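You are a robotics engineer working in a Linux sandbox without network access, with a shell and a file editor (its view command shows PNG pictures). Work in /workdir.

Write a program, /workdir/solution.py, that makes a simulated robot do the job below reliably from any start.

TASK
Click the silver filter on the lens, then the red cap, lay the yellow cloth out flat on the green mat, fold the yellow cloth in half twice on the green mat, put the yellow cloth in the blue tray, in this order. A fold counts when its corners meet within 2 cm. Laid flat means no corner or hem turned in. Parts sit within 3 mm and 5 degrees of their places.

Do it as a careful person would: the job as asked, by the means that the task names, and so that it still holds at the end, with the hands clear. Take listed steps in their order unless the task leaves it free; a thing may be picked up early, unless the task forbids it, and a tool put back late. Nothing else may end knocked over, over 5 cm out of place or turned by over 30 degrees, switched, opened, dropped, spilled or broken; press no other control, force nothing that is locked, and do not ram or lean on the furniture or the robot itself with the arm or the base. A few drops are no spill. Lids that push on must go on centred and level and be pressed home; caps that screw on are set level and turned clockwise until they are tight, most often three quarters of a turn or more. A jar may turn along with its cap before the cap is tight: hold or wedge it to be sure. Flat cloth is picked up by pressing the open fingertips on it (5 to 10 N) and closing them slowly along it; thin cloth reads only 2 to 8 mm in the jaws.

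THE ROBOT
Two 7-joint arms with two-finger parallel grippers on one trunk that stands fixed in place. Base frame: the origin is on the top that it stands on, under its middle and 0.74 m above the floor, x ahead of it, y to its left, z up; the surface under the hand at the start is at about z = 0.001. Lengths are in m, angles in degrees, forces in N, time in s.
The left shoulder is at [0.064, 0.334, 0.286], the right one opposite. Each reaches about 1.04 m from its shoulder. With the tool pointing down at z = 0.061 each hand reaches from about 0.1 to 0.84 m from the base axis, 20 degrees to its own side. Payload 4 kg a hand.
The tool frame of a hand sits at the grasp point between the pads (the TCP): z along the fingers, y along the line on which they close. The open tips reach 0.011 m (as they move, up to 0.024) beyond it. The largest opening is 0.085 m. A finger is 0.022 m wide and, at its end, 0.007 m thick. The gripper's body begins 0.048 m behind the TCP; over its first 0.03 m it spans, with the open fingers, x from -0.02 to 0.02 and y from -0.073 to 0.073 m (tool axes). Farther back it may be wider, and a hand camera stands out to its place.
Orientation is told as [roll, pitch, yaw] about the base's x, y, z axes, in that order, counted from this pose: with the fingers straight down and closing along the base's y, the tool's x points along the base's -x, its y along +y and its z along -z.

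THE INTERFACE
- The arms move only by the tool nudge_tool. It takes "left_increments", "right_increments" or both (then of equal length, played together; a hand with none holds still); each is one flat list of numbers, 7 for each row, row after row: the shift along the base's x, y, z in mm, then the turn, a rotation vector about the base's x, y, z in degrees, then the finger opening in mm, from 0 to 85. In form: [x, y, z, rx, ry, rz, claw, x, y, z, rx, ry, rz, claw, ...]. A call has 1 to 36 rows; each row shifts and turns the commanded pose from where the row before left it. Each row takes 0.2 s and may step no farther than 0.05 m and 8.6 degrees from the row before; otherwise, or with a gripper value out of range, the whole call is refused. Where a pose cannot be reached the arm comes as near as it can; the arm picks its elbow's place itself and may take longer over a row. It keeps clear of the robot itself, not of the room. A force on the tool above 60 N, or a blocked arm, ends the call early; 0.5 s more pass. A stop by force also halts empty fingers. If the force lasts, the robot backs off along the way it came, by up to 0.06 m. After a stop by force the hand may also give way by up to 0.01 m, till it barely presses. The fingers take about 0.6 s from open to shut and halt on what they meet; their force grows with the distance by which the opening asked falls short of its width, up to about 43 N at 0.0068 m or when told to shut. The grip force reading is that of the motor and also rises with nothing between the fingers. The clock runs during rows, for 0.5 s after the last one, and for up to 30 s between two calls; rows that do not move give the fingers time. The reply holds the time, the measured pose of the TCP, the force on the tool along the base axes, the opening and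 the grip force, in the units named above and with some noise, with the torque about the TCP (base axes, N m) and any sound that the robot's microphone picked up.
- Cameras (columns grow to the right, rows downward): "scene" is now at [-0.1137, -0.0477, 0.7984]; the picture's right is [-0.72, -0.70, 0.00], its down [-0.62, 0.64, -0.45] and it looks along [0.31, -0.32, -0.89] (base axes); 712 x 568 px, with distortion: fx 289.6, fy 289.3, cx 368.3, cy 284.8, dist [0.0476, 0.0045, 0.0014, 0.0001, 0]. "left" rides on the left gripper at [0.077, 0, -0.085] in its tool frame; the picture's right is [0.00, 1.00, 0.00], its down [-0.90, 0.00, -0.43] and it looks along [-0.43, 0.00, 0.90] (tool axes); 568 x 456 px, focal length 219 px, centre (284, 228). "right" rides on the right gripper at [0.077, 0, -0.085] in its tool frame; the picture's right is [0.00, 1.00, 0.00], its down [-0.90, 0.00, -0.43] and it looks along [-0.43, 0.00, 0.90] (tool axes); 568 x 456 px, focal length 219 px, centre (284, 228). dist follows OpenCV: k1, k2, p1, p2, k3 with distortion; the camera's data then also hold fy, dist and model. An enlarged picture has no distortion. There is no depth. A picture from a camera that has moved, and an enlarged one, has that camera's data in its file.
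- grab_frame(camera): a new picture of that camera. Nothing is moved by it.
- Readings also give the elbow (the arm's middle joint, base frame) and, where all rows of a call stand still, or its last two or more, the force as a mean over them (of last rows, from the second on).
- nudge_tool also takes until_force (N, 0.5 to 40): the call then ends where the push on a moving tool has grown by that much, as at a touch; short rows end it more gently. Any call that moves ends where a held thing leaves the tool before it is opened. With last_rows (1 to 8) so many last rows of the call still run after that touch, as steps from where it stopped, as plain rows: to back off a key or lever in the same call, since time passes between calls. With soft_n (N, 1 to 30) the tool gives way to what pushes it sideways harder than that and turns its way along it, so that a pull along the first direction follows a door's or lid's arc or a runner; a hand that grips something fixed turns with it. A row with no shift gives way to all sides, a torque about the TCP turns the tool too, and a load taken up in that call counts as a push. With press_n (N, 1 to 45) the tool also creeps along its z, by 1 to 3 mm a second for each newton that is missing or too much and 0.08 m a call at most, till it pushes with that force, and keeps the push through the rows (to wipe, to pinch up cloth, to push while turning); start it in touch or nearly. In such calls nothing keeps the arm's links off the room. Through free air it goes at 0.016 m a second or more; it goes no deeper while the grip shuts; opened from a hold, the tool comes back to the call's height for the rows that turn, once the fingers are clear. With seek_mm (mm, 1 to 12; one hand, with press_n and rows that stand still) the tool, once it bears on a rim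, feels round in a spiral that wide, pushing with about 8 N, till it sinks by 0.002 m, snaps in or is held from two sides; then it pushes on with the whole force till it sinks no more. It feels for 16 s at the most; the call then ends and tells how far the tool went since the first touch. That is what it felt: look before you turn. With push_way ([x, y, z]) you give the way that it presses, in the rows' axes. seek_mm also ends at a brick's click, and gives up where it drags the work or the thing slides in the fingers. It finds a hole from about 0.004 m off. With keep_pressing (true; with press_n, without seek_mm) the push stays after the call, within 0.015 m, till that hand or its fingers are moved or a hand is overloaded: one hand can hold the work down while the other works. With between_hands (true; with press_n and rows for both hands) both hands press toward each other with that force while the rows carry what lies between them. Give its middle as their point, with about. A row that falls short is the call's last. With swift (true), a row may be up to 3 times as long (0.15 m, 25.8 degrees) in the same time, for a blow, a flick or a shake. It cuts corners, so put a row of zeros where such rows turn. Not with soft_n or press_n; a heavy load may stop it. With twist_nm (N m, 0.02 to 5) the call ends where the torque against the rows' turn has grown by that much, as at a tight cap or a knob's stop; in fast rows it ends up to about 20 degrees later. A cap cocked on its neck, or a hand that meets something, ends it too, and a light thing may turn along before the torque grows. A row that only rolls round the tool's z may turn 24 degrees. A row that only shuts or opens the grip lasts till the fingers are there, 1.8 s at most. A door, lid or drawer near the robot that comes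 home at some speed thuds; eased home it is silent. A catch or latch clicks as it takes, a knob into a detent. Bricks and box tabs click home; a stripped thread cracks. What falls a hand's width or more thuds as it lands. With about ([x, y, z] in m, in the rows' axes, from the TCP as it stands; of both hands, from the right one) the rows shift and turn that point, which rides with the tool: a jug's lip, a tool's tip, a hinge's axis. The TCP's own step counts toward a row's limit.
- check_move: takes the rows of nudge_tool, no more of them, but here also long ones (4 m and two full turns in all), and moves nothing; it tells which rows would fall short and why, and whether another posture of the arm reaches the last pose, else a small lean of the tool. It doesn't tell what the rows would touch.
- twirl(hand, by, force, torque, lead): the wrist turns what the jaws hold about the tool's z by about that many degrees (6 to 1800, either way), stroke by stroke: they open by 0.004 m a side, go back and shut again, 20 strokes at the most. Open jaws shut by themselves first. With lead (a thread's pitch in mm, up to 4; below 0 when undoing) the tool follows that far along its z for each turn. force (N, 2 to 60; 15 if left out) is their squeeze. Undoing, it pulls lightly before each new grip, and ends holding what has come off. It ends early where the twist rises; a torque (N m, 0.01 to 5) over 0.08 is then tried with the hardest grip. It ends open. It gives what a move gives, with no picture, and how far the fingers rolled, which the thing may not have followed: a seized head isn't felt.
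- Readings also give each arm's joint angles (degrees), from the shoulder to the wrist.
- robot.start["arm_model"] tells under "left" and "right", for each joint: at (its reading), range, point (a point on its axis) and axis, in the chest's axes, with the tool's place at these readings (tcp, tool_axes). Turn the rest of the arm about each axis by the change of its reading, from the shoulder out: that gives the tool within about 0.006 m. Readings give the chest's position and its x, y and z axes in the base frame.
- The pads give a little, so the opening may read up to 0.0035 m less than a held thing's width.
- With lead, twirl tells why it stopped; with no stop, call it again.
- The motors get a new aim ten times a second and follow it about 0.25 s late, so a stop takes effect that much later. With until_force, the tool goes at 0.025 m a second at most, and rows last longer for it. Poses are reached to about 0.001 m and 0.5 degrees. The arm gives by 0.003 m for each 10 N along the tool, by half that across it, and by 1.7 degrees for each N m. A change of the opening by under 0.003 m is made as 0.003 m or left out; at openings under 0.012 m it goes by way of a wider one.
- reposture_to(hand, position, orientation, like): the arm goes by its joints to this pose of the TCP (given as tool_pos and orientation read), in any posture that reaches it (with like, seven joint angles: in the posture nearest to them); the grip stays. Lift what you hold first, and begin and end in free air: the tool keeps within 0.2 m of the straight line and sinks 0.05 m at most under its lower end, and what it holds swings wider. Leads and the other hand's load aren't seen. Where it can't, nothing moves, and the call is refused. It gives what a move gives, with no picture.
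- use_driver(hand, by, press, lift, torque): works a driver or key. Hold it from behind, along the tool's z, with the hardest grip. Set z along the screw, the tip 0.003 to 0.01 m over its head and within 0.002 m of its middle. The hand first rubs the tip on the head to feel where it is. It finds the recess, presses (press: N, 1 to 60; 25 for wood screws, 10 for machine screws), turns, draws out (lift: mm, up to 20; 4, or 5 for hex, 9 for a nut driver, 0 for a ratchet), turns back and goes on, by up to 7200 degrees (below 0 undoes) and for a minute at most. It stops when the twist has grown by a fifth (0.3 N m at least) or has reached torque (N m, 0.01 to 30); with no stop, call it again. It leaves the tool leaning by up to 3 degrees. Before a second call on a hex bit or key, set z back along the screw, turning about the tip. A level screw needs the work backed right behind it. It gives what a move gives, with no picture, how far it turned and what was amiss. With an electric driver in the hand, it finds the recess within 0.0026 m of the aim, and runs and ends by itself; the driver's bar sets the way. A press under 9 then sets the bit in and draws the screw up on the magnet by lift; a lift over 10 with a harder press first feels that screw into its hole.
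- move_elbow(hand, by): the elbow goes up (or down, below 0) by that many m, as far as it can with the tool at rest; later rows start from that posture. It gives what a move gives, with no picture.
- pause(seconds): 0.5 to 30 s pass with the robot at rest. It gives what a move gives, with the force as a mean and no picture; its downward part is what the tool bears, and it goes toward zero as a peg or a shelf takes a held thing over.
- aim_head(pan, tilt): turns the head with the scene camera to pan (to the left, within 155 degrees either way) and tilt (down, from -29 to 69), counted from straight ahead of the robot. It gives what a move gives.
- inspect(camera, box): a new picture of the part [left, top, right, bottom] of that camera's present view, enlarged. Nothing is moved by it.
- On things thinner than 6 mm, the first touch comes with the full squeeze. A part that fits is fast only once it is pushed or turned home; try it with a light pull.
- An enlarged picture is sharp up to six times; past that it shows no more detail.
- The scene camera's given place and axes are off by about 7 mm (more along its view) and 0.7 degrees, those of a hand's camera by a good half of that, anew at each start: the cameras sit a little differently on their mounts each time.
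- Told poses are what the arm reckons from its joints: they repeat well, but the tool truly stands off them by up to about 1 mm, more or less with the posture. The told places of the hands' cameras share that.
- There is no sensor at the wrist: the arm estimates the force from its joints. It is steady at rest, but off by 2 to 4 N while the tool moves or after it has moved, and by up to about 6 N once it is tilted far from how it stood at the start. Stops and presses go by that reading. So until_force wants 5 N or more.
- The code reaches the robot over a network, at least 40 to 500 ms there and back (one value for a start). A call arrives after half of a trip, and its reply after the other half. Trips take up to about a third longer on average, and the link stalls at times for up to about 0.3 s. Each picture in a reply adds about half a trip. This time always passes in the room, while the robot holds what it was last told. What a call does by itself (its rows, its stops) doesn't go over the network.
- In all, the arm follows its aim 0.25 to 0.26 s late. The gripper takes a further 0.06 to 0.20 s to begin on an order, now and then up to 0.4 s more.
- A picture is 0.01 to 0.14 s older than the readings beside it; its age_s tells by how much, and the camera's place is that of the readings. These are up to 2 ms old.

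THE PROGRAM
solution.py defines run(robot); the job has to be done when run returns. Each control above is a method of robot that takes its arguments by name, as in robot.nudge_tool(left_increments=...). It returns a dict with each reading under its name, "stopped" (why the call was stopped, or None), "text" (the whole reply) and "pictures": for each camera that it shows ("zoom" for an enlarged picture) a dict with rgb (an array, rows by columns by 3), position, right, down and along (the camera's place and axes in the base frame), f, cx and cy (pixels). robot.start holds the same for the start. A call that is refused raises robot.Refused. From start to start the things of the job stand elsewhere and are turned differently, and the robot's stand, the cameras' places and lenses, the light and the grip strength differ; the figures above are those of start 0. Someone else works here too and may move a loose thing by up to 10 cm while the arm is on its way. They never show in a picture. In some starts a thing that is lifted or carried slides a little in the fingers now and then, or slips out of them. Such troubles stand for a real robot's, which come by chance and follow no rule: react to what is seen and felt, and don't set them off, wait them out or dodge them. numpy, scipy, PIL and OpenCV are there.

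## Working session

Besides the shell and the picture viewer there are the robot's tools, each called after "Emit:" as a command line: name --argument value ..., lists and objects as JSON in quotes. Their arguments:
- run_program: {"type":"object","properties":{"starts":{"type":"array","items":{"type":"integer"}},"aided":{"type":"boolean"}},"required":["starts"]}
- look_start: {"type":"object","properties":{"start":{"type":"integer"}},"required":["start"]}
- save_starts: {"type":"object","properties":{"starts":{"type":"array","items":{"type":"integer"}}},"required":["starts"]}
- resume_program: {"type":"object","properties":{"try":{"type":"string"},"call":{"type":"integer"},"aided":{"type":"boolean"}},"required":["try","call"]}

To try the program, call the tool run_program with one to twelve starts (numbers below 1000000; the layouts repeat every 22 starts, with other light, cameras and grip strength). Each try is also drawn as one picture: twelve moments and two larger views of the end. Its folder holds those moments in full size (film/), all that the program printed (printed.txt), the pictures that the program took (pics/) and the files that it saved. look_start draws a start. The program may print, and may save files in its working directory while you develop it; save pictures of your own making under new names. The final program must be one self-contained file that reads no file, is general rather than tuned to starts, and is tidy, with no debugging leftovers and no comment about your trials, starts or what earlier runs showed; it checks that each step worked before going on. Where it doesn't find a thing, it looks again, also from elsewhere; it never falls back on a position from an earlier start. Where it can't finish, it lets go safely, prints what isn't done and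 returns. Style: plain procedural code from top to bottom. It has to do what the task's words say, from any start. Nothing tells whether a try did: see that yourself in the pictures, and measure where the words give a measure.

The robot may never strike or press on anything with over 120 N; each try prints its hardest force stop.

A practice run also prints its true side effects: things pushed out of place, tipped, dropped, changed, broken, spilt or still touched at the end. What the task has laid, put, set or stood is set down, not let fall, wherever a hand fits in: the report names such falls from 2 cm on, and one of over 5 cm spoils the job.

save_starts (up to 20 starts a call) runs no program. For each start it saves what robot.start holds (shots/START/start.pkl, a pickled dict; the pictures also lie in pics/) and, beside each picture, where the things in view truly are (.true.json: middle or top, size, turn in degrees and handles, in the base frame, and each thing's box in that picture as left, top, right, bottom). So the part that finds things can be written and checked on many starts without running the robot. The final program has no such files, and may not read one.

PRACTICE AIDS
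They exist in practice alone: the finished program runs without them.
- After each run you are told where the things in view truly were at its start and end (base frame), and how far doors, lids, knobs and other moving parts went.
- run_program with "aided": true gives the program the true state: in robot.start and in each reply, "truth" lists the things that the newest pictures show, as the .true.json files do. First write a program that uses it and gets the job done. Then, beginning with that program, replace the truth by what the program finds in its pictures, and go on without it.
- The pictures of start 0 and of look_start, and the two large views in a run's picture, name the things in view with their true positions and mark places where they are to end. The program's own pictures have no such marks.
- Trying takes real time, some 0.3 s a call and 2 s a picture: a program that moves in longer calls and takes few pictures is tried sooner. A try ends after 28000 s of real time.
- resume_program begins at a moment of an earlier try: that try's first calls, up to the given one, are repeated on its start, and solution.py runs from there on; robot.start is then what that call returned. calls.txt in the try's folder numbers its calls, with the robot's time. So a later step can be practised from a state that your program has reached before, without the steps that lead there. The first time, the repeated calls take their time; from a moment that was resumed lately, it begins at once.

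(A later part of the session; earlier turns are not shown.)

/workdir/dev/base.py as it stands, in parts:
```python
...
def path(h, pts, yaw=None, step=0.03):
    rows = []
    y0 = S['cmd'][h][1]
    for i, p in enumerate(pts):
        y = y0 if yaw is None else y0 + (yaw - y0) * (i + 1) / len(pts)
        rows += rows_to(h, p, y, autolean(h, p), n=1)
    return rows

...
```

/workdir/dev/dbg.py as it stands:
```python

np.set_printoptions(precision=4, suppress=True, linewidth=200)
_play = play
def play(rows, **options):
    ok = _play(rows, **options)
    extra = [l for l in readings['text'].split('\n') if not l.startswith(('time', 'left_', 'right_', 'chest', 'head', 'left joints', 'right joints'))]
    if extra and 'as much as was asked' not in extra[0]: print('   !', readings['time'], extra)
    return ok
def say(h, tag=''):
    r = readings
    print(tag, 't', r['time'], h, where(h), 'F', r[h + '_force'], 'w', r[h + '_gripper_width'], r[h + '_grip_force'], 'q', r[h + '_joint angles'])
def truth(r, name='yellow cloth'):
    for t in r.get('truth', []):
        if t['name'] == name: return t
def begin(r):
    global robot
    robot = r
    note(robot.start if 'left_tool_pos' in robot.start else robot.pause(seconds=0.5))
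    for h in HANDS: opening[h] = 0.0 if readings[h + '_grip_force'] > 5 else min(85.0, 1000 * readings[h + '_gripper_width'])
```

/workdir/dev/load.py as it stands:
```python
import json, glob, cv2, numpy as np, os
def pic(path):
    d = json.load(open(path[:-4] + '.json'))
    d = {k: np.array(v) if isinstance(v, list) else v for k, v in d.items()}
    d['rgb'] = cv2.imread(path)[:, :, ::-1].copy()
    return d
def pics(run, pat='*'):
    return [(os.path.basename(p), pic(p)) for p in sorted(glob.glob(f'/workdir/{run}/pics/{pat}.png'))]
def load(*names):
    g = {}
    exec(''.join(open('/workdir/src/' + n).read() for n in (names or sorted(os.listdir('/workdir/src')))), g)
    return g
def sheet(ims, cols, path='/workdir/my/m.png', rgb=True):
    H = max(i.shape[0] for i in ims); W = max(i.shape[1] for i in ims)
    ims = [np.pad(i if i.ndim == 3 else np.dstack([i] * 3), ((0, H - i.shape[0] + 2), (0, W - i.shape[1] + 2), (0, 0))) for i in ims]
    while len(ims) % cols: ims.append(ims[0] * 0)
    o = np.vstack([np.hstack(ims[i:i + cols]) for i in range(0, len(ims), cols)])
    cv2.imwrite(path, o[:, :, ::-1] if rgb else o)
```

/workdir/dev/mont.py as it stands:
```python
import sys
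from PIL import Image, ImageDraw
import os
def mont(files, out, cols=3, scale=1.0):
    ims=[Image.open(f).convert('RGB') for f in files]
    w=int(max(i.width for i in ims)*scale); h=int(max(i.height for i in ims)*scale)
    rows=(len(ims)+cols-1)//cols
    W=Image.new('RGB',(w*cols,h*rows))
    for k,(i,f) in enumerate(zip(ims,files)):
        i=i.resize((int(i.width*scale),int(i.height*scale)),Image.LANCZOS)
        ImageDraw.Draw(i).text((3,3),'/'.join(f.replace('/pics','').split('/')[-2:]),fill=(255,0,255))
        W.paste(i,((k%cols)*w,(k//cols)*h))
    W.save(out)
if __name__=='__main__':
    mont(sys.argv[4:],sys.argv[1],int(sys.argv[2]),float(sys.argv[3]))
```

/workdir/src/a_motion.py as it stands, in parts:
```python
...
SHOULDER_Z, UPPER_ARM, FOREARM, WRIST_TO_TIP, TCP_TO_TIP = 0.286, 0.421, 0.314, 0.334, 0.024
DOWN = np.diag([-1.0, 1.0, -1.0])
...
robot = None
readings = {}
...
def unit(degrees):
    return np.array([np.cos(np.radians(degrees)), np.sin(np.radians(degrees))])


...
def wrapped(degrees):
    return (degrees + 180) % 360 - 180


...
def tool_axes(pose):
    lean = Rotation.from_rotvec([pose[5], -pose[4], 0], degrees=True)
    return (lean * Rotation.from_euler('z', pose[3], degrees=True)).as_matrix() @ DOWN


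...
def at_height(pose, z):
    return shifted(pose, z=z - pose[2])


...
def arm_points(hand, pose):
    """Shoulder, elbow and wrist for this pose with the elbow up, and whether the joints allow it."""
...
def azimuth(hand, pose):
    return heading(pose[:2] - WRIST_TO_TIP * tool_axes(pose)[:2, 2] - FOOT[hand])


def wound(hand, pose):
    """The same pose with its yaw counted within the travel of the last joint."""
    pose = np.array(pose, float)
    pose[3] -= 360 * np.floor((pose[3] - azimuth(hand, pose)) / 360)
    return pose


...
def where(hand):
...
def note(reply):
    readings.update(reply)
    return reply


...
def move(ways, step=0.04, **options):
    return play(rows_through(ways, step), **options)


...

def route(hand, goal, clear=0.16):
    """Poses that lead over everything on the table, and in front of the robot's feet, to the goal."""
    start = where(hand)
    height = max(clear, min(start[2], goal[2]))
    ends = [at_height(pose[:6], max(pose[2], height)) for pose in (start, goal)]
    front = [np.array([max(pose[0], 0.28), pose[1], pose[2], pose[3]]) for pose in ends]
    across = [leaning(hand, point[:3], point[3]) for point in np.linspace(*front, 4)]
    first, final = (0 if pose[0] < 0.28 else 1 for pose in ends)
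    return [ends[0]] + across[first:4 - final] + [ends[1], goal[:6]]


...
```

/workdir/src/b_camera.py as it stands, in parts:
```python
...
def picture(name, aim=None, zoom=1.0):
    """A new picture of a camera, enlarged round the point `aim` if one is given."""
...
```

```bash
cd /workdir && python3 - <<'EOF'
s=open('src/a_motion.py').read()
i=s.index('def route(')
s=s[:i]+'''def elbow_up_joints(hand, pose):
    shoulder, elbow, wrist, _ = arm_points(hand, pose)
    turn = azimuth(hand, pose)
    upper, fore, fingers = (np.degrees(np.arctan2(v[:2] @ unit(turn), v[2])) % 360
                            for v in (elbow - shoulder, wrist - elbow, tool_axes(pose)[:, 2]))
    sign = 1 if hand == 'right' else -1
    spin = np.clip(pose[3] - turn - 180, -172, 172)
    return [float(v) for v in (sign * turn, wrapped(upper), 0, wrapped(fore - upper), 0, fingers - fore, sign * spin)]


def swing(hand, pose):
    """Through free air to the pose, with the elbow up."""
    axes = tool_axes(pose)
    note(robot.reposture_to(hand=hand, position=[float(v) for v in pose[:3] - TCP_TO_TIP * axes[:, 2]],
                            orientation=[float(v) for v in Rotation.from_matrix(axes @ DOWN).as_euler('xyz', True)],
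                            like=elbow_up_joints(hand, pose)))
'''
open('src/a_motion.py','w').write(s)
EOF
cat > dev/c2.py <<'EOF'
def run(r):
    begin(r)
    T = {t['name']: t for t in robot.start['truth']}
    def sw(h, p):
        p = wound(h, p); t0 = readings['time']; swing(h, p); say(h, '%.1f' % (readings['time'] - t0)); print('      like', np.round(elbow_up_joints(h, p)))
    sw('left', [0.36, 0.33, 0.33, 90, 0, 0])
    sw('right', [0.3, -0.32, 0.3, 90, 0, -20]); picture('right')
    sw('right', [0.3, -0.40, 0.3, 270, 0, 20]); picture('right')
    for n, z in (('zoom lens', 0.066), ('silver filter', 0.022), ('red cap', 0.014)):
        c = np.array(T[n]['centre']); c[2] = z
        if c[0] > 0.15:
            sw('right', [c[0] - 0.07, c[1], 0.16, 180, 0, 0])
            move({'right': [at_height(where('right'), z + 0.04)]})
            picture('right', c, 2.5)
            move({'right': [at_height(where('right'), 0.16)]})
    sw('right', [0.25, -0.2, 0.2, 140, -40, 35]); picture('right'); picture('right', [0, 0, 0.15], 1.5)
    sw('right', [0.36, -0.5, 0.3, 180, 0, 0])
    sw('left', [0.24, 0.2, 0.2, 220, -40, -35]); picture('left'); picture('left', [0, 0, 0.15], 1.5)
EOF
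cat src/a_motion.py src/b_camera.py dev/dbg.py dev/c2.py > solution.py
```

```text
(no output)
```

Emit:
run_program --starts '[0]' --aided true

```text
start 0: the program ran to its end; ended at 54 s after 20 calls; force stops 0; side effects: none; picture: runs/038_start0/film.png
truly, at the start (base frame, m): zoom lens middle [0.356, -0.072, 0.033], turned 12.0 degrees; silver filter middle [0.258, -0.094, 0.011], turned -125.0 degrees; red cap middle [0.036, -0.14, 0.008], turned 4.0 degrees; yellow cloth middle [0.236, -0.431, 0.012], its own corners [[0.076, -0.447, 0.014], [0.157, -0.63, 0.003], [0.346, -0.377, 0.003], [0.374, -0.277, 0.01]], 43% lying open; green mat top [0.228, -0.43, 0.002], turned 90.0 degrees; lens tray top [0.14, -0.83, 0.004], turned -93.0 degrees; dust blower middle [0.568, -0.37, 0.063], turned 90.0 degrees; white stock carton middle [0.558, -0.6, 0.038], turned -84.0 degrees; dusting brush middle [0.548, -0.481, 0.004], turned -65.0 degrees; white stock carton middle [0.57, -0.678, 0.038], turned -93.0 degrees; white stock carton middle [0.563, -0.24, 0.03], turned -86.0 degrees; white stock carton middle [0.558, -0.756, 0.038], turned -88.0 degrees
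truly, at the end (base frame, m): zoom lens middle [0.356, -0.072, 0.033], turned 12.0 degrees; silver filter middle [0.258, -0.094, 0.011], turned -125.0 degrees; red cap middle [0.036, -0.14, 0.008], turned 4.0 degrees; yellow cloth middle [0.236, -0.431, 0.012], its own corners [[0.076, -0.447, 0.014], [0.157, -0.63, 0.003], [0.346, -0.377, 0.003], [0.374, -0.277, 0.01]], 43% lying open; green mat top [0.228, -0.43, 0.002], turned 90.0 degrees; lens tray top [0.14, -0.83, 0.004], turned -93.0 degrees; blue patch plug middle [0.138, 0.095, 0.008], turned -25.0 degrees; green patch plug middle [0.103, 0.12, 0.008], turned -25.0 degrees; wiring chart middle [0.517, 0.315, 0.133], turned -90.0 degrees; yellow patch plug middle [0.068, 0.075, 0.008], turned -25.0 degrees; white patch plug middle [0.033, 0.13, 0.008], turned -25.0 degrees; red patch plug middle [-0.002, 0.085, 0.008], turned -25.0 degrees; white stock carton middle [0.558, -0.6, 0.038], turned -84.0 degrees; dusting brush middle [0.548, -0.481, 0.004], turned -65.0 degrees; dust blower middle [0.568, -0.37, 0.063], turned 90.0 degrees; white stock carton middle [0.57, -0.678, 0.038], turned -93.0 degrees
3.3 t 3.3 left [ 0.3598  0.3306  0.3298 89.8     0.      0.    ] F [0.6, -0.6, 0.1] w 0.0853 0.0 q [4.8, -1.7, 5.1, 99.6, 0.1, 82.1, 90.4]
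      like [-0. -2.  0. 99.  0. 82. 90.]
3.6 t 6.9 right [  0.2999  -0.3201   0.3     90.1      0.0347 -19.9   ] F [-2.7, -3.8, 1.4] w 0.0853 0.2 q [19.2, -4.1, -7.2, 111.0, 17.5, 82.5, -120.0]
      like [  27.   -4.    0.  111.    0.   82. -117.]
13.7 t 20.6 right [  0.3002  -0.3999   0.2996 270.      -0.      20.3   ] F [-2.2, -3.3, -0.2] w 0.0853 0.0 q [-15.5, -0.2, 22.5, 107.6, -15.8, 85.5, 131.0]
      like [-38.   0.   0. 107.   0.  85. 128.]
10.2 t 30.8 right [  0.2856  -0.0714   0.1598 180.2      0.0003  -0.1   ] F [-2.9, -3.5, 0.7] w 0.0853 0.1 q [48.7, 14.0, 0.0, 115.7, 0.0, 50.4, -48.5]
      like [ 49.  14.   0. 116.   0.  50. -49.]
1.6 t 34.9 right [  0.1876  -0.0944   0.1603 180.2      0.1      0.0003] F [0.3, -2.2, 2.0] w 0.0853 0.1 q [56.6, 4.9, -5.1, 127.3, 0.7, 47.8, -62.0]
      like [ 62.   5.   0. 127.   0.  48. -62.]
4.6 t 42.4 right [  0.2505  -0.1997   0.1999 139.8518 -39.9304  34.8674] F [-4.2, -2.5, 2.3] w 0.0853 0.1 q [-22.8, 31.6, -22.4, 113.4, -21.3, 80.3, -29.1]
      like [ -7.  29.   0. 114.   0.  84. -33.]
4.4 t 46.8 right [  0.3601  -0.5002   0.3005 179.7002   0.2005   0.099 ] F [-2.3, -2.2, 0.4] w 0.0853 0.1 q [-31.4, 5.3, -1.6, 97.8, 0.0, 76.9, 29.5]
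      like [-30.   5.   0.  98.   0.  77.  30.]
6.9 t 53.7 left [  0.2399   0.2001   0.2004 219.8034 -40.1535 -35.0832] F [-0.8, -0.3, -0.3] w 0.0853 0.0 q [-22.7, 30.7, -21.5, 115.3, -21.7, 79.9, -27.5]
      like [ -7.  29.   0. 116.   0.  83. -33.]
```

```bash
cd /workdir && R=$(ls -d runs/* | tail -1); python3 dev/mont.py my/m.png 3 1 $(ls $R/pics/*.png | tail -6)
```

```text
(no output)
```

View /workdir/my/m.png

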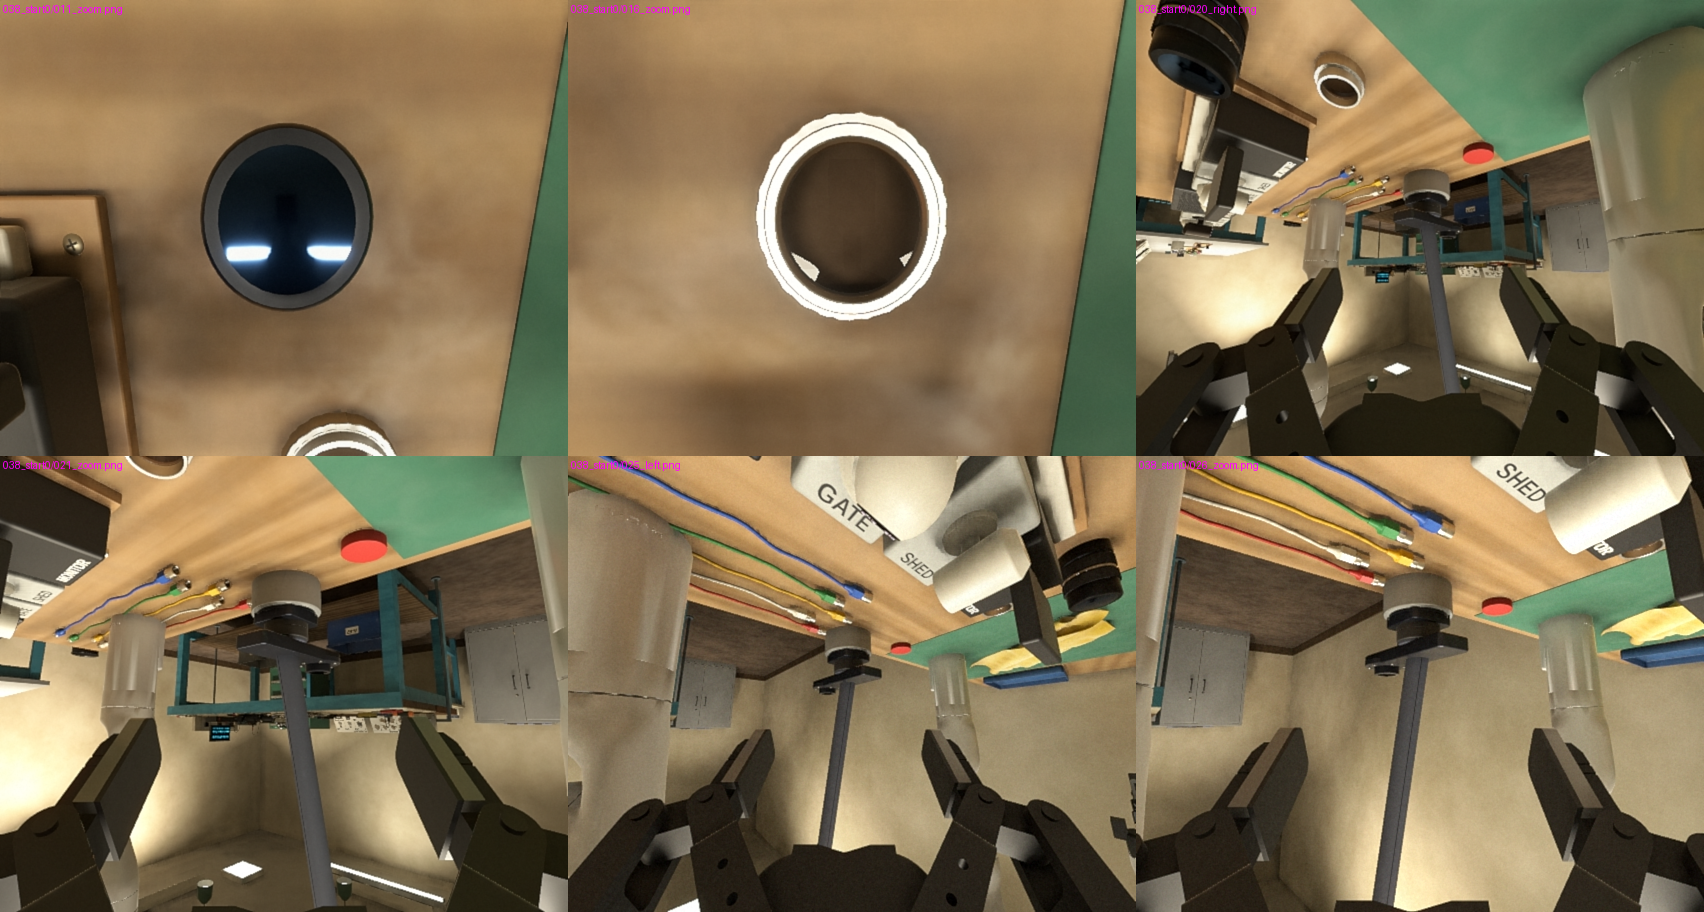

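```bash
cd /workdir && cat > /tmp/t2.py <<'EOF'
import sys,time; sys.path.insert(0,'/workdir/dev')
from load import *
g=load(); ims=[]
g['mounts']['right'][:]=[0.0002,0.0008,0.0014,*np.radians([0.3,-0.26,0.42])]; g['mounts']['left'][:]=[0.0025,-0.0035,-0.0066,*np.radians([0.35,-0.11,-0.12])]
for f,n in (('runs/038_start0/pics/021_zoom.png','right'),('runs/038_start0/pics/026_zoom.png','left'),('runs/037_start0/pics/016_zoom.png','right')):
    p=dict(pic('/workdir/'+f),name=n); k=3
    im=cv2.resize(p['rgb'],None,fx=k,fy=k,interpolation=cv2.INTER_CUBIC); im=cv2.convertScaleAbs(im,alpha=1.6)
    def L(pts,c=(255,0,0)): cv2.polylines(im,[np.int32((g['to_pixels'](p,np.array(pts,float))+0.5)*k)],False,c,1)
    a=np.linspace(0,2*np.pi,40)
    for z in (0,0.05): L(np.c_[0.046*np.cos(a),0.046*np.sin(a),0*a+z])
    for z in (0.08,0.11): L([[0.07,0.025,z],[0.07,-0.025,z],[-0.08,-0.025,z],[-0.08,0.025,z],[0.07,0.025,z]],(0,255,0))
    L([[0,0,0.11],[-0.1,0,0.75]],(0,255,255))
    c=np.int32(g['to_pixels'](p,[0,0,0.1])*k); x0=max(0,c[0]-280); y0=max(0,c[1]-280)
    ims.append(im[y0:y0+650,x0:x0+560])
sheet(ims,3)
EOF
python3 /tmp/t2.py
```

```text
(no output)
```

View /workdir/my/m.png

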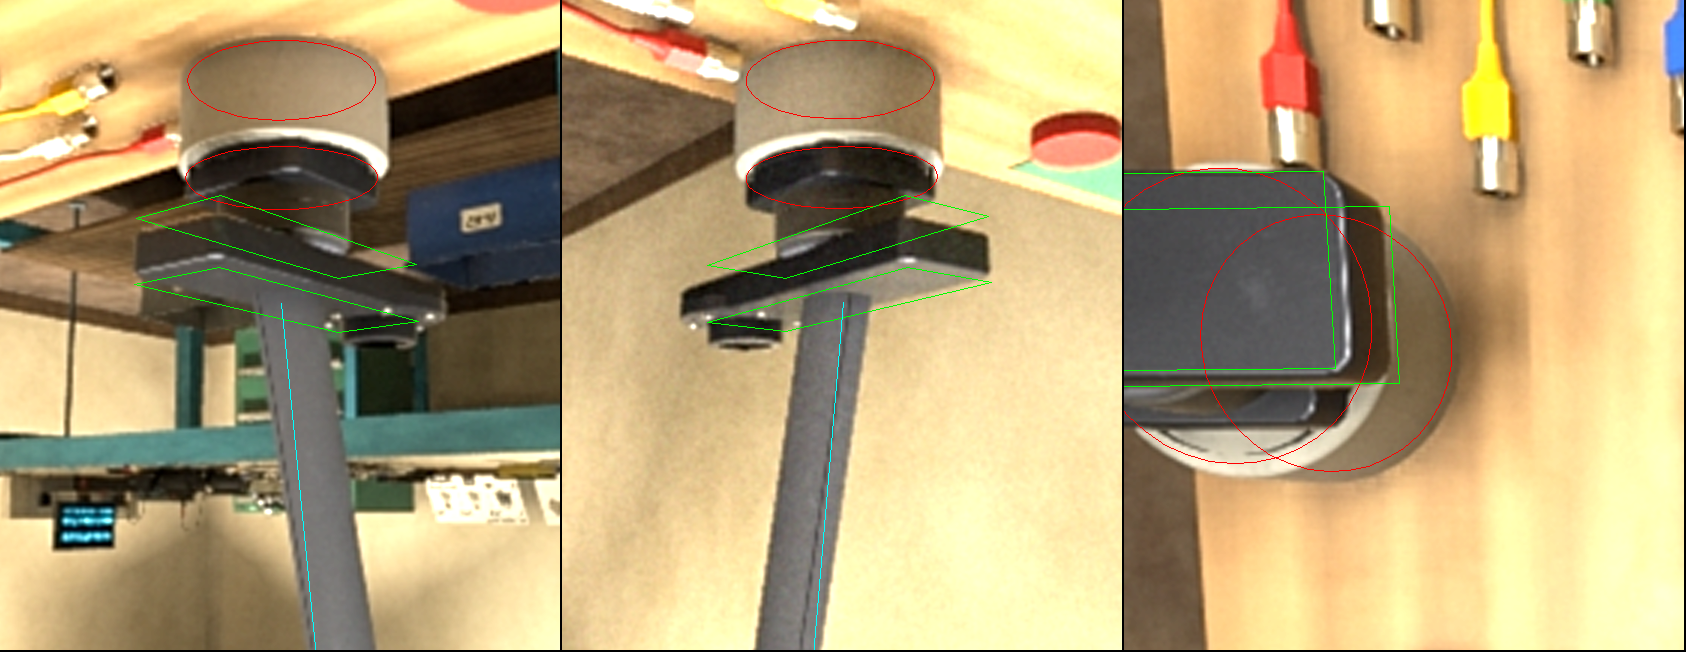

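```bash
cd /workdir && ls . src dev runs | head -150 && cat src/a_motion.py
```

```text
.:
dev
my
pics
runs
shots
solution.py
src
start0

dev:
base.py
c1.py
c2.py
dbg.py
e1.py
e10.py
e11.py
e12.py
e13.py
e14.py
e15.py
e16.py
e17.py
e18.py
e19.py
e2.py
e20.py
e21.py
e22.py
e3.py
e4.py
e5.py
e6.py
e7.py
e8.py
e9.py
kin.py
last.sh
lay.py
load.py
map.py
mont.py
p1.py
p2.py
p3.py
p4.py
show.sh
z.sh

runs:
003_start21
004_start0
005_start0
006_start0
007_start0
008_start0
009_start0
010_start0
011_start0
012_start0
013_start0
014_start0
015_start0
016_start0
017_start0
018_start0
019_start0
020_start0
021_start0
022_start0
023_start0
024_start0
025_start0
026_start0
027_start0
028_start0
029_start0
030_start0
031_start0
032_start0
033_start0
034_start0
035_start0
036_start0
037_start0
037_start21
037_start37
037_start48
038_start0

src:
a_motion.py
b_camera.py
"""Click the filter and the cap on the lens, lay the cloth flat, fold it twice and put it in the tray.

A hand's pose is [x, y, z, yaw, lean x, lean y]: the place of the shut fingertips, the turn about the
vertical (0: closing along y) and the way that the fingers lean from straight down, in degrees.
"""
import cv2
import numpy as np
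from scipy.optimize import least_squares
from scipy.spatial.transform import Rotation

HANDS = ('right', 'left')
FOOT = {'right': np.array([0.06, -0.33]), 'left': np.array([0.06, 0.33])}
SHOULDER_Z, UPPER_ARM, FOREARM, WRIST_TO_TIP, TCP_TO_TIP = 0.286, 0.421, 0.314, 0.334, 0.024
DOWN = np.diag([-1.0, 1.0, -1.0])
UP = np.array([0.0, 0.0, 1.0])

robot = None
readings = {}
opening = {}


class Trouble(Exception):
    """A step went wrong."""


# ---------------------------------------------------------------- geometry

def unit(degrees):
    return np.array([np.cos(np.radians(degrees)), np.sin(np.radians(degrees))])


def heading(v):
    return float(np.degrees(np.arctan2(v[1], v[0])))


def length(v):
    return float(np.linalg.norm(v))


def direction(v):
    return np.asarray(v, float) / max(length(v), 1e-9)


def wrapped(degrees):
    return (degrees + 180) % 360 - 180


def other(hand):
    return HANDS[1 - HANDS.index(hand)]


def tool_axes(pose):
    lean = Rotation.from_rotvec([pose[5], -pose[4], 0], degrees=True)
    return (lean * Rotation.from_euler('z', pose[3], degrees=True)).as_matrix() @ DOWN


def shifted(pose, xy=(0, 0), z=0.0):
    return pose + [xy[0], xy[1], z, 0, 0, 0]


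def at_height(pose, z):
    return shifted(pose, z=z - pose[2])


def tip_shortfall(width):
    """How much higher the fingertips stand at this opening (mm) than when shut, in m."""
    return 0.057 * (0.9947 - np.sqrt(1 - ((width / 2 - 5.86) / 57) ** 2))


# ---------------------------------------------------------------- the arms

def arm_points(hand, pose):
    """Shoulder, elbow and wrist for this pose with the elbow up, and whether the joints allow it."""
    fingers = tool_axes(pose)[:, 2]
    shoulder = np.array([*FOOT[hand], SHOULDER_Z])
    wrist = pose[:3] - WRIST_TO_TIP * fingers
    span = length(wrist - shoulder)
    along = (wrist - shoulder) / span
    reach = np.clip((UPPER_ARM ** 2 - FOREARM ** 2 + span ** 2) / (2 * span), 0, UPPER_ARM)
    elbow = shoulder + reach * along + np.sqrt(UPPER_ARM ** 2 - reach ** 2) * direction(UP - along[2] * along)
    bend = np.degrees(np.arccos(np.clip(direction(wrist - elbow) @ fingers, -1, 1)))
    possible = 0.272 < span < 0.715 and bend < 110 and length((wrist - shoulder)[:2]) > 0.17
    return shoulder, elbow, wrist, possible


def azimuth(hand, pose):
    return heading(pose[:2] - WRIST_TO_TIP * tool_axes(pose)[:2, 2] - FOOT[hand])


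def wound(hand, pose):
    """The same pose with its yaw counted within the travel of the last joint."""
    pose = np.array(pose, float)
    pose[3] -= 360 * np.floor((pose[3] - azimuth(hand, pose)) / 360)
    return pose


def leaning(hand, tip, yaw, way=None):
    """The pose at this tip with the least lean along `way` (by default toward the arm's foot) that is in reach."""
    way = direction(np.asarray(tip[:2]) - FOOT[hand] if way is None else way)
    for lean in sorted(np.arange(-50, 51), key=abs):
        pose = np.array([*tip, yaw, *(lean * way)], float)
        if arm_points(hand, pose)[3]:
            return pose
    return np.array([*tip, yaw, 0, 0], float)


def where(hand):
    axes = Rotation.from_euler('xyz', readings[hand + '_orientation'], degrees=True).as_matrix() @ DOWN
    fingers = axes[:, 2]
    lean = direction(fingers[:2]) * np.degrees(np.arccos(np.clip(-fingers[2], -1, 1)))
    pose = np.array([*(np.array(readings[hand + '_tool_pos']) + TCP_TO_TIP * fingers), 0, *lean])
    spin = tool_axes(pose).T @ axes
    last_joint = readings[hand + '_joint angles'][6] * (1 if hand == 'right' else -1)
    about = azimuth(hand, pose) + 180 + last_joint
    pose[3] = about + wrapped(heading([spin[1, 1], spin[0, 1]]) - about)
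    return pose


def note(reply):
    readings.update(reply)
    return reply


def rows_through(ways, step, turn=8.0):
    """Rows that take the hands in step through their lists of poses; a seventh number sets the opening."""
    last = {hand: where(hand) for hand in ways}
    grip = dict(opening)
    rows = {hand: [] for hand in ways}
    for goals in zip(*ways.values()):
        count = 1
        for hand, goal in zip(ways, goals):
            change = goal[:6] - last[hand]
            swing = np.hypot(change[3], 1.2 * length(change[4:]))
            count = max(count, np.ceil(length(change[:3]) / step), np.ceil(swing / turn))
        for hand, goal in zip(ways, goals):
            grip[hand] = goal[6] if len(goal) > 6 else grip[hand]
            poses = np.linspace(last[hand], goal[:6], int(count) + 1)
            for a, b in zip(poses, poses[1:]):
                before, after = tool_axes(a), tool_axes(b)
                shift = b[:3] - a[:3] - TCP_TO_TIP * (after - before)[:, 2]
                spin = Rotation.from_matrix(after @ before.T).as_rotvec(degrees=True)
                rows[hand].append([*(1000 * shift), *spin, grip[hand]])
            last[hand] = goal[:6]
    return rows


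def increments(rows, first=0):
    return {hand + '_increments': [float(v) for row in rows[hand][first:first + 36] for v in row] for hand in rows}


def play(rows, **options):
    """Runs the rows; tells whether they all ran."""
    for first in range(0, len(next(iter(rows.values()))), 36):
        reply = note(robot.nudge_tool(**increments(rows, first), **options))
        for hand in rows:
            opening[hand] = rows[hand][first:first + 36][-1][6]
        if reply['stopped'] or 'out of reach' in reply['text']:
            return False
    return True


def move(ways, step=0.04, **options):
    return play(rows_through(ways, step), **options)


def in_reach(ways):
    rows = rows_through(ways, step=1.0, turn=60.0)
    return 'fall short' not in robot.check_move(**increments(rows))['text']


def gripping(pose, width):
    return np.append(pose[:6], width)


def elbow_up_joints(hand, pose):
    shoulder, elbow, wrist, _ = arm_points(hand, pose)
    turn = azimuth(hand, pose)
    upper, fore, fingers = (np.degrees(np.arctan2(v[:2] @ unit(turn), v[2])) % 360
                            for v in (elbow - shoulder, wrist - elbow, tool_axes(pose)[:, 2]))
    sign = 1 if hand == 'right' else -1
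    spin = np.clip(pose[3] - turn - 180, -172, 172)
    return [float(v) for v in (sign * turn, wrapped(upper), 0, wrapped(fore - upper), 0, fingers - fore, sign * spin)]


def swing(hand, pose):
    """Through free air to the pose, with the elbow up."""
    axes = tool_axes(pose)
    note(robot.reposture_to(hand=hand, position=[float(v) for v in pose[:3] - TCP_TO_TIP * axes[:, 2]],
                            orientation=[float(v) for v in Rotation.from_matrix(axes @ DOWN).as_euler('xyz', True)],
                            like=elbow_up_joints(hand, pose)))
```

```bash
cd /workdir && cat src/b_camera.py dev/dbg.py dev/load.py dev/lay.py dev/z.sh dev/last.sh dev/mont.py
```

```text
# ---------------------------------------------------------------- cameras

MAT_Z = 0.002
mounts = {name: np.zeros(6) for name in ('scene',) + HANDS}


def picture(name, aim=None, zoom=1.0):
    """A new picture of a camera, enlarged round the point `aim` if one is given."""
    if aim is None:
        return dict(robot.grab_frame(camera=name)['pictures'][name], name=name)
    pose = where(name)
    axes = tool_axes(pose)
    x, y, z = axes.T @ (np.asarray(aim) - pose[:3]) + [-0.077, 0, 0.085 + TCP_TO_TIP]
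    size = np.array([568, 456])
    middle = size / 2 + 219 * np.array([y, -0.9 * x - 0.43 * z]) / max(0.9 * z - 0.43 * x, 0.01)
    corner = np.clip(middle - size / zoom / 2, 0, size - size / zoom)
    box = [int(v) for v in (*corner, *(corner + size / zoom))]
    return dict(robot.inspect(camera=name, box=box)['pictures']['zoom'], name=name)


def camera_pose(pic, mount=None):
    """Place and axes of the camera, corrected for how it really sits on its mount."""
    mount = mounts[pic['name']] if mount is None else mount
    axes = np.column_stack([pic['right'], pic['down'], pic['along']])
    return pic['position'] + axes @ mount[:3], axes @ Rotation.from_rotvec(mount[3:]).as_matrix()


def radial_stretch(pic, flat):
    k1, k2 = pic.get('dist', (0, 0))[:2]
    r2 = np.sum(flat ** 2, axis=-1, keepdims=True)
    return 1 + k1 * r2 + k2 * r2 ** 2


def to_pixels(pic, points):
    place, axes = camera_pose(pic)
    seen = (np.asarray(points) - place) @ axes
    flat = np.clip(seen[..., :2] / np.maximum(seen[..., 2:], 1e-3), -3, 3)
    return flat * radial_stretch(pic, flat) * pic['f'] + [pic['cx'], pic['cy']] - 0.5


def to_plane(pic, pixels, z, mount=None):
    """Where the rays of these pixels meet the level plane at height z."""
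    bent = (np.asarray(pixels) + 0.5 - [pic['cx'], pic['cy']]) / pic['f']
    flat = bent
    for _ in range(5 if 'dist' in pic else 0):
        flat = bent / radial_stretch(pic, flat)
    place, axes = camera_pose(pic, mount)
    rays = flat @ axes[:, :2].T + axes[:, 2]
    return place[:2] + rays[..., :2] * (z - place[2]) / np.minimum(rays[..., 2:], -1e-3)


def sample(pic, points, image=None):
    """Colours (or another image's values) at a grid of points; black where the picture ends."""
    pixels = to_pixels(pic, points).astype(np.float32)
    return cv2.remap(pic['rgb'] if image is None else image, pixels[..., 0], pixels[..., 1], cv2.INTER_LINEAR)


def grid(middle, half, cell, z):
    """Points of a level square; a cell's [column, row] counts along [x, y]."""
    steps = np.arange(-round(half / cell), round(half / cell) + 1) * cell
    x, y = np.meshgrid(middle[0] + steps, middle[1] + steps)
    return np.dstack([x, y, np.full_like(x, z)])


def channels(rgb):
    return [channel.astype(np.float32) + 1 for channel in np.moveaxis(rgb, -1, 0)]


def is_green(rgb):
    r, g, b = channels(rgb)
    return (g > 1.12 * r) & (g > 1.04 * b) & (g > 35)


def is_yellow(rgb):
    r, g, b = channels(rgb)
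    return (2 * g - r - b > 0.2 * g) & (r > 0.93 * g) & (b < 0.66 * g) & (g > 25)


def is_blue(rgb):
    r, g, b = channels(rgb)
    return (b > 1.45 * r) & (b > 1.15 * g) & (b > 35)


def is_red(rgb):
    r, g, b = channels(rgb)
    return (r > 1.6 * g) & (g < 1.28 * b) & (r > 90)


def is_wood(rgb):
    r, g, b = channels(rgb)
    return (r > 1.1 * g) & (r < 1.6 * g) & (g > 1.12 * b) & (2 * g - r - b < 0.18 * g) & (r > 70)


def cleaned(mask, size):
    return cv2.morphologyEx(mask.astype(np.uint8), cv2.MORPH_OPEN, np.ones((size, size), np.uint8))


def largest_part(mask):
    count, labels, stats, _ = cv2.connectedComponentsWithStats(mask)
    return (labels == 1 + np.argmax(stats[1:, cv2.CC_STAT_AREA])).astype(np.uint8) if count > 1 else mask


# ---------------------------------------------------------------- mat, tray and the cameras' mounts

def rectangle_around(points):
    """The smallest rectangle round the points: [x, y, turn within 45 degrees, length along x, along y]."""
    (x, y), (a, b), turn = cv2.minAreaRect(np.float32(points))
    quarters = round(turn / 90)
    return np.array([x, y, turn - 90 * quarters, *((b, a) if quarters % 2 else (a, b))])


def outside(rectangle, points):
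    """How far the points lie outside the rectangle; negative inside."""
    offset = np.asarray(points) - rectangle[:2]
    along = np.abs(offset @ unit(rectangle[2])) - rectangle[3] / 2
    across = np.abs(offset @ unit(rectangle[2] + 90)) - rectangle[4] / 2
    return np.maximum(along, across)


def rough_mat(pics):
    points = grid((0.25, 0), 1.0, 0.004, MAT_Z)
    views = [sample(pic, points) for pic in pics]
    green = cleaned(np.any([is_green(view) for view in views], axis=0), 7)
    yellow = cleaned(np.any([is_yellow(view) for view in views], axis=0), 7)
    green &= largest_part(cv2.dilate(green | yellow, np.ones((9, 9), np.uint8)))
    return rectangle_around(points[green > 0][:, :2]) if green.sum() > 4000 else None


def mat_edge_pixels(pic):
    """Pixels, to a fraction, at which the green of the mat meets the wood."""
    rgb = cv2.GaussianBlur(pic['rgb'], (0, 0), 0.8)
    r, g, b = channels(rgb)
    greenness = g - r
    green, wood = cleaned(is_green(rgb), 3) > 0, cleaned(is_wood(rgb), 3) > 0
    found = []
    for step in ((0, 1), (0, -1), (1, 0), (-1, 0)):
        def ahead(image, count):
            return np.roll(image, (-count * step[0], -count * step[1]), axis=(0, 1))
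        level = (ahead(greenness, -3) + ahead(greenness, 4)) / 2
        here, there = greenness - level, ahead(greenness, 1) - level
        edge = ahead(green, -3) & ahead(wood, 4) & (here >= 0) & (there < 0)
        rows, columns = np.nonzero(edge[5:-5, 5:-5])
        part = (here / np.maximum(here - there, 1e-3))[rows + 5, columns + 5]
        found.append(np.column_stack([columns + 5 + step[1] * part, rows + 5 + step[0] * part]))
    return np.vstack(found)[::3]


def calibrate(pics, mat):
    """Finds the mounts, and the mat, for which all pictures agree on the mat's edges."""
    edges = [mat_edge_pixels(pic) for pic in pics]
    spread = np.concatenate([[0.007] * 3 + [0.012] * 3] + [[0.004] * 3 + [0.007] * 3] * 2)

    def misses(values, pic, pixels):
        mount = values[5:].reshape(3, 6)[list(mounts).index(pic['name'])]
        return outside(values[:5], to_plane(pic, pixels, MAT_Z, mount))

    values = np.concatenate([mat, *mounts.values()])
    for gate in (0.04, 0.012, 0.003):
        kept = [(pic, edge[np.abs(misses(values, pic, edge)) < gate]) for pic, edge in zip(pics, edges)]

        def errors(values):
            edge_errors = [misses(values, pic, edge) * (0.3 if 'dist' in pic else 1) for pic, edge in kept]
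            return np.concatenate(edge_errors + [0.001 * values[5:] / spread])
        scale = np.concatenate([[0.005, 0.005, 1, 0.005, 0.005], spread])
        values = least_squares(errors, values, loss='soft_l1', f_scale=gate / 4, x_scale=scale, max_nfev=15).x
    mounts.update(zip(mounts, values[5:].reshape(3, 6)))
    return values[:5]

np.set_printoptions(precision=4, suppress=True, linewidth=200)
_play = play
def play(rows, **options):
    ok = _play(rows, **options)
    extra = [l for l in readings['text'].split('\n') if not l.startswith(('time', 'left_', 'right_', 'chest', 'head', 'left joints', 'right joints'))]
    if extra and 'as much as was asked' not in extra[0]: print('   !', readings['time'], extra)
    return ok
def say(h, tag=''):
    r = readings
    print(tag, 't', r['time'], h, where(h), 'F', r[h + '_force'], 'w', r[h + '_gripper_width'], r[h + '_grip_force'], 'q', r[h + '_joint angles'])
def truth(r, name='yellow cloth'):
    for t in r.get('truth', []):
        if t['name'] == name: return t
def begin(r):
    global robot
    robot = r
    note(robot.start if 'left_tool_pos' in robot.start else robot.pause(seconds=0.5))
    for h in HANDS: opening[h] = 0.0 if readings[h + '_grip_force'] > 5 else min(85.0, 1000 * readings[h + '_gripper_width'])
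import json, glob, cv2, numpy as np, os
def pic(path):
    d = json.load(open(path[:-4] + '.json'))
    d = {k: np.array(v) if isinstance(v, list) else v for k, v in d.items()}
    d['rgb'] = cv2.imread(path)[:, :, ::-1].copy()
    return d
def pics(run, pat='*'):
    return [(os.path.basename(p), pic(p)) for p in sorted(glob.glob(f'/workdir/{run}/pics/{pat}.png'))]
def load(*names):
    g = {}
    exec(''.join(open('/workdir/src/' + n).read() for n in (names or sorted(os.listdir('/workdir/src')))), g)
    return g
def sheet(ims, cols, path='/workdir/my/m.png', rgb=True):
    H = max(i.shape[0] for i in ims); W = max(i.shape[1] for i in ims)
    ims = [np.pad(i if i.ndim == 3 else np.dstack([i] * 3), ((0, H - i.shape[0] + 2), (0, W - i.shape[1] + 2), (0, 0))) for i in ims]
    while len(ims) % cols: ims.append(ims[0] * 0)
    o = np.vstack([np.hstack(ims[i:i + cols]) for i in range(0, len(ims), cols)])
    cv2.imwrite(path, o[:, :, ::-1] if rgb else o)
import json,glob,numpy as np
def things(s):
    D={}
    for c in ('scene','left','right'):
        for t in json.load(open(f'/workdir/shots/{s}/pics/000_{c}.true.json'))['things']:
            D.setdefault(t['name'],t)
    return D
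if __name__=='__main__':
  for s in range(22):
    D=things(s)
    o=''
    for n in ('zoom lens','silver filter','red cap'):
        t=D.get(n); o+=' %s(%.3f,%.3f t%d)'%(n.split()[1][:3],*t['centre'][:2],t['tilt']) if t else ' -'
    m=D['green mat']['top']; tr=D['lens tray']
    c=np.array(D['yellow cloth']['own_corners'])[:,:2]
    print(s,o,'mat',m[:2],'tray',tr['top'][:2],tr['yaw'],'c',c.round(2).tolist())
#!/bin/bash
# z.sh cols scale : montage of the zooms of the latest run, without the inherited first one
R=$(ls -d /workdir/runs/* | tail -1); python3 /workdir/dev/mont.py /workdir/my/m.png $1 $2 $(ls $R/pics/*zoom.png | tail -n +${3:-2})
#!/bin/bash
R=$(ls -d /workdir/runs/* | tail -1); cat $R/printed.txt | cut -c1-${1:-220}
import sys
from PIL import Image, ImageDraw
import os
def mont(files, out, cols=3, scale=1.0):
    ims=[Image.open(f).convert('RGB') for f in files]
    w=int(max(i.width for i in ims)*scale); h=int(max(i.height for i in ims)*scale)
    rows=(len(ims)+cols-1)//cols
    W=Image.new('RGB',(w*cols,h*rows))
    for k,(i,f) in enumerate(zip(ims,files)):
        i=i.resize((int(i.width*scale),int(i.height*scale)),Image.LANCZOS)
        ImageDraw.Draw(i).text((3,3),'/'.join(f.replace('/pics','').split('/')[-2:]),fill=(255,0,255))
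        W.paste(i,((k%cols)*w,(k//cols)*h))
    W.save(out)
if __name__=='__main__':
    mont(sys.argv[4:],sys.argv[1],int(sys.argv[2]),float(sys.argv[3]))
```

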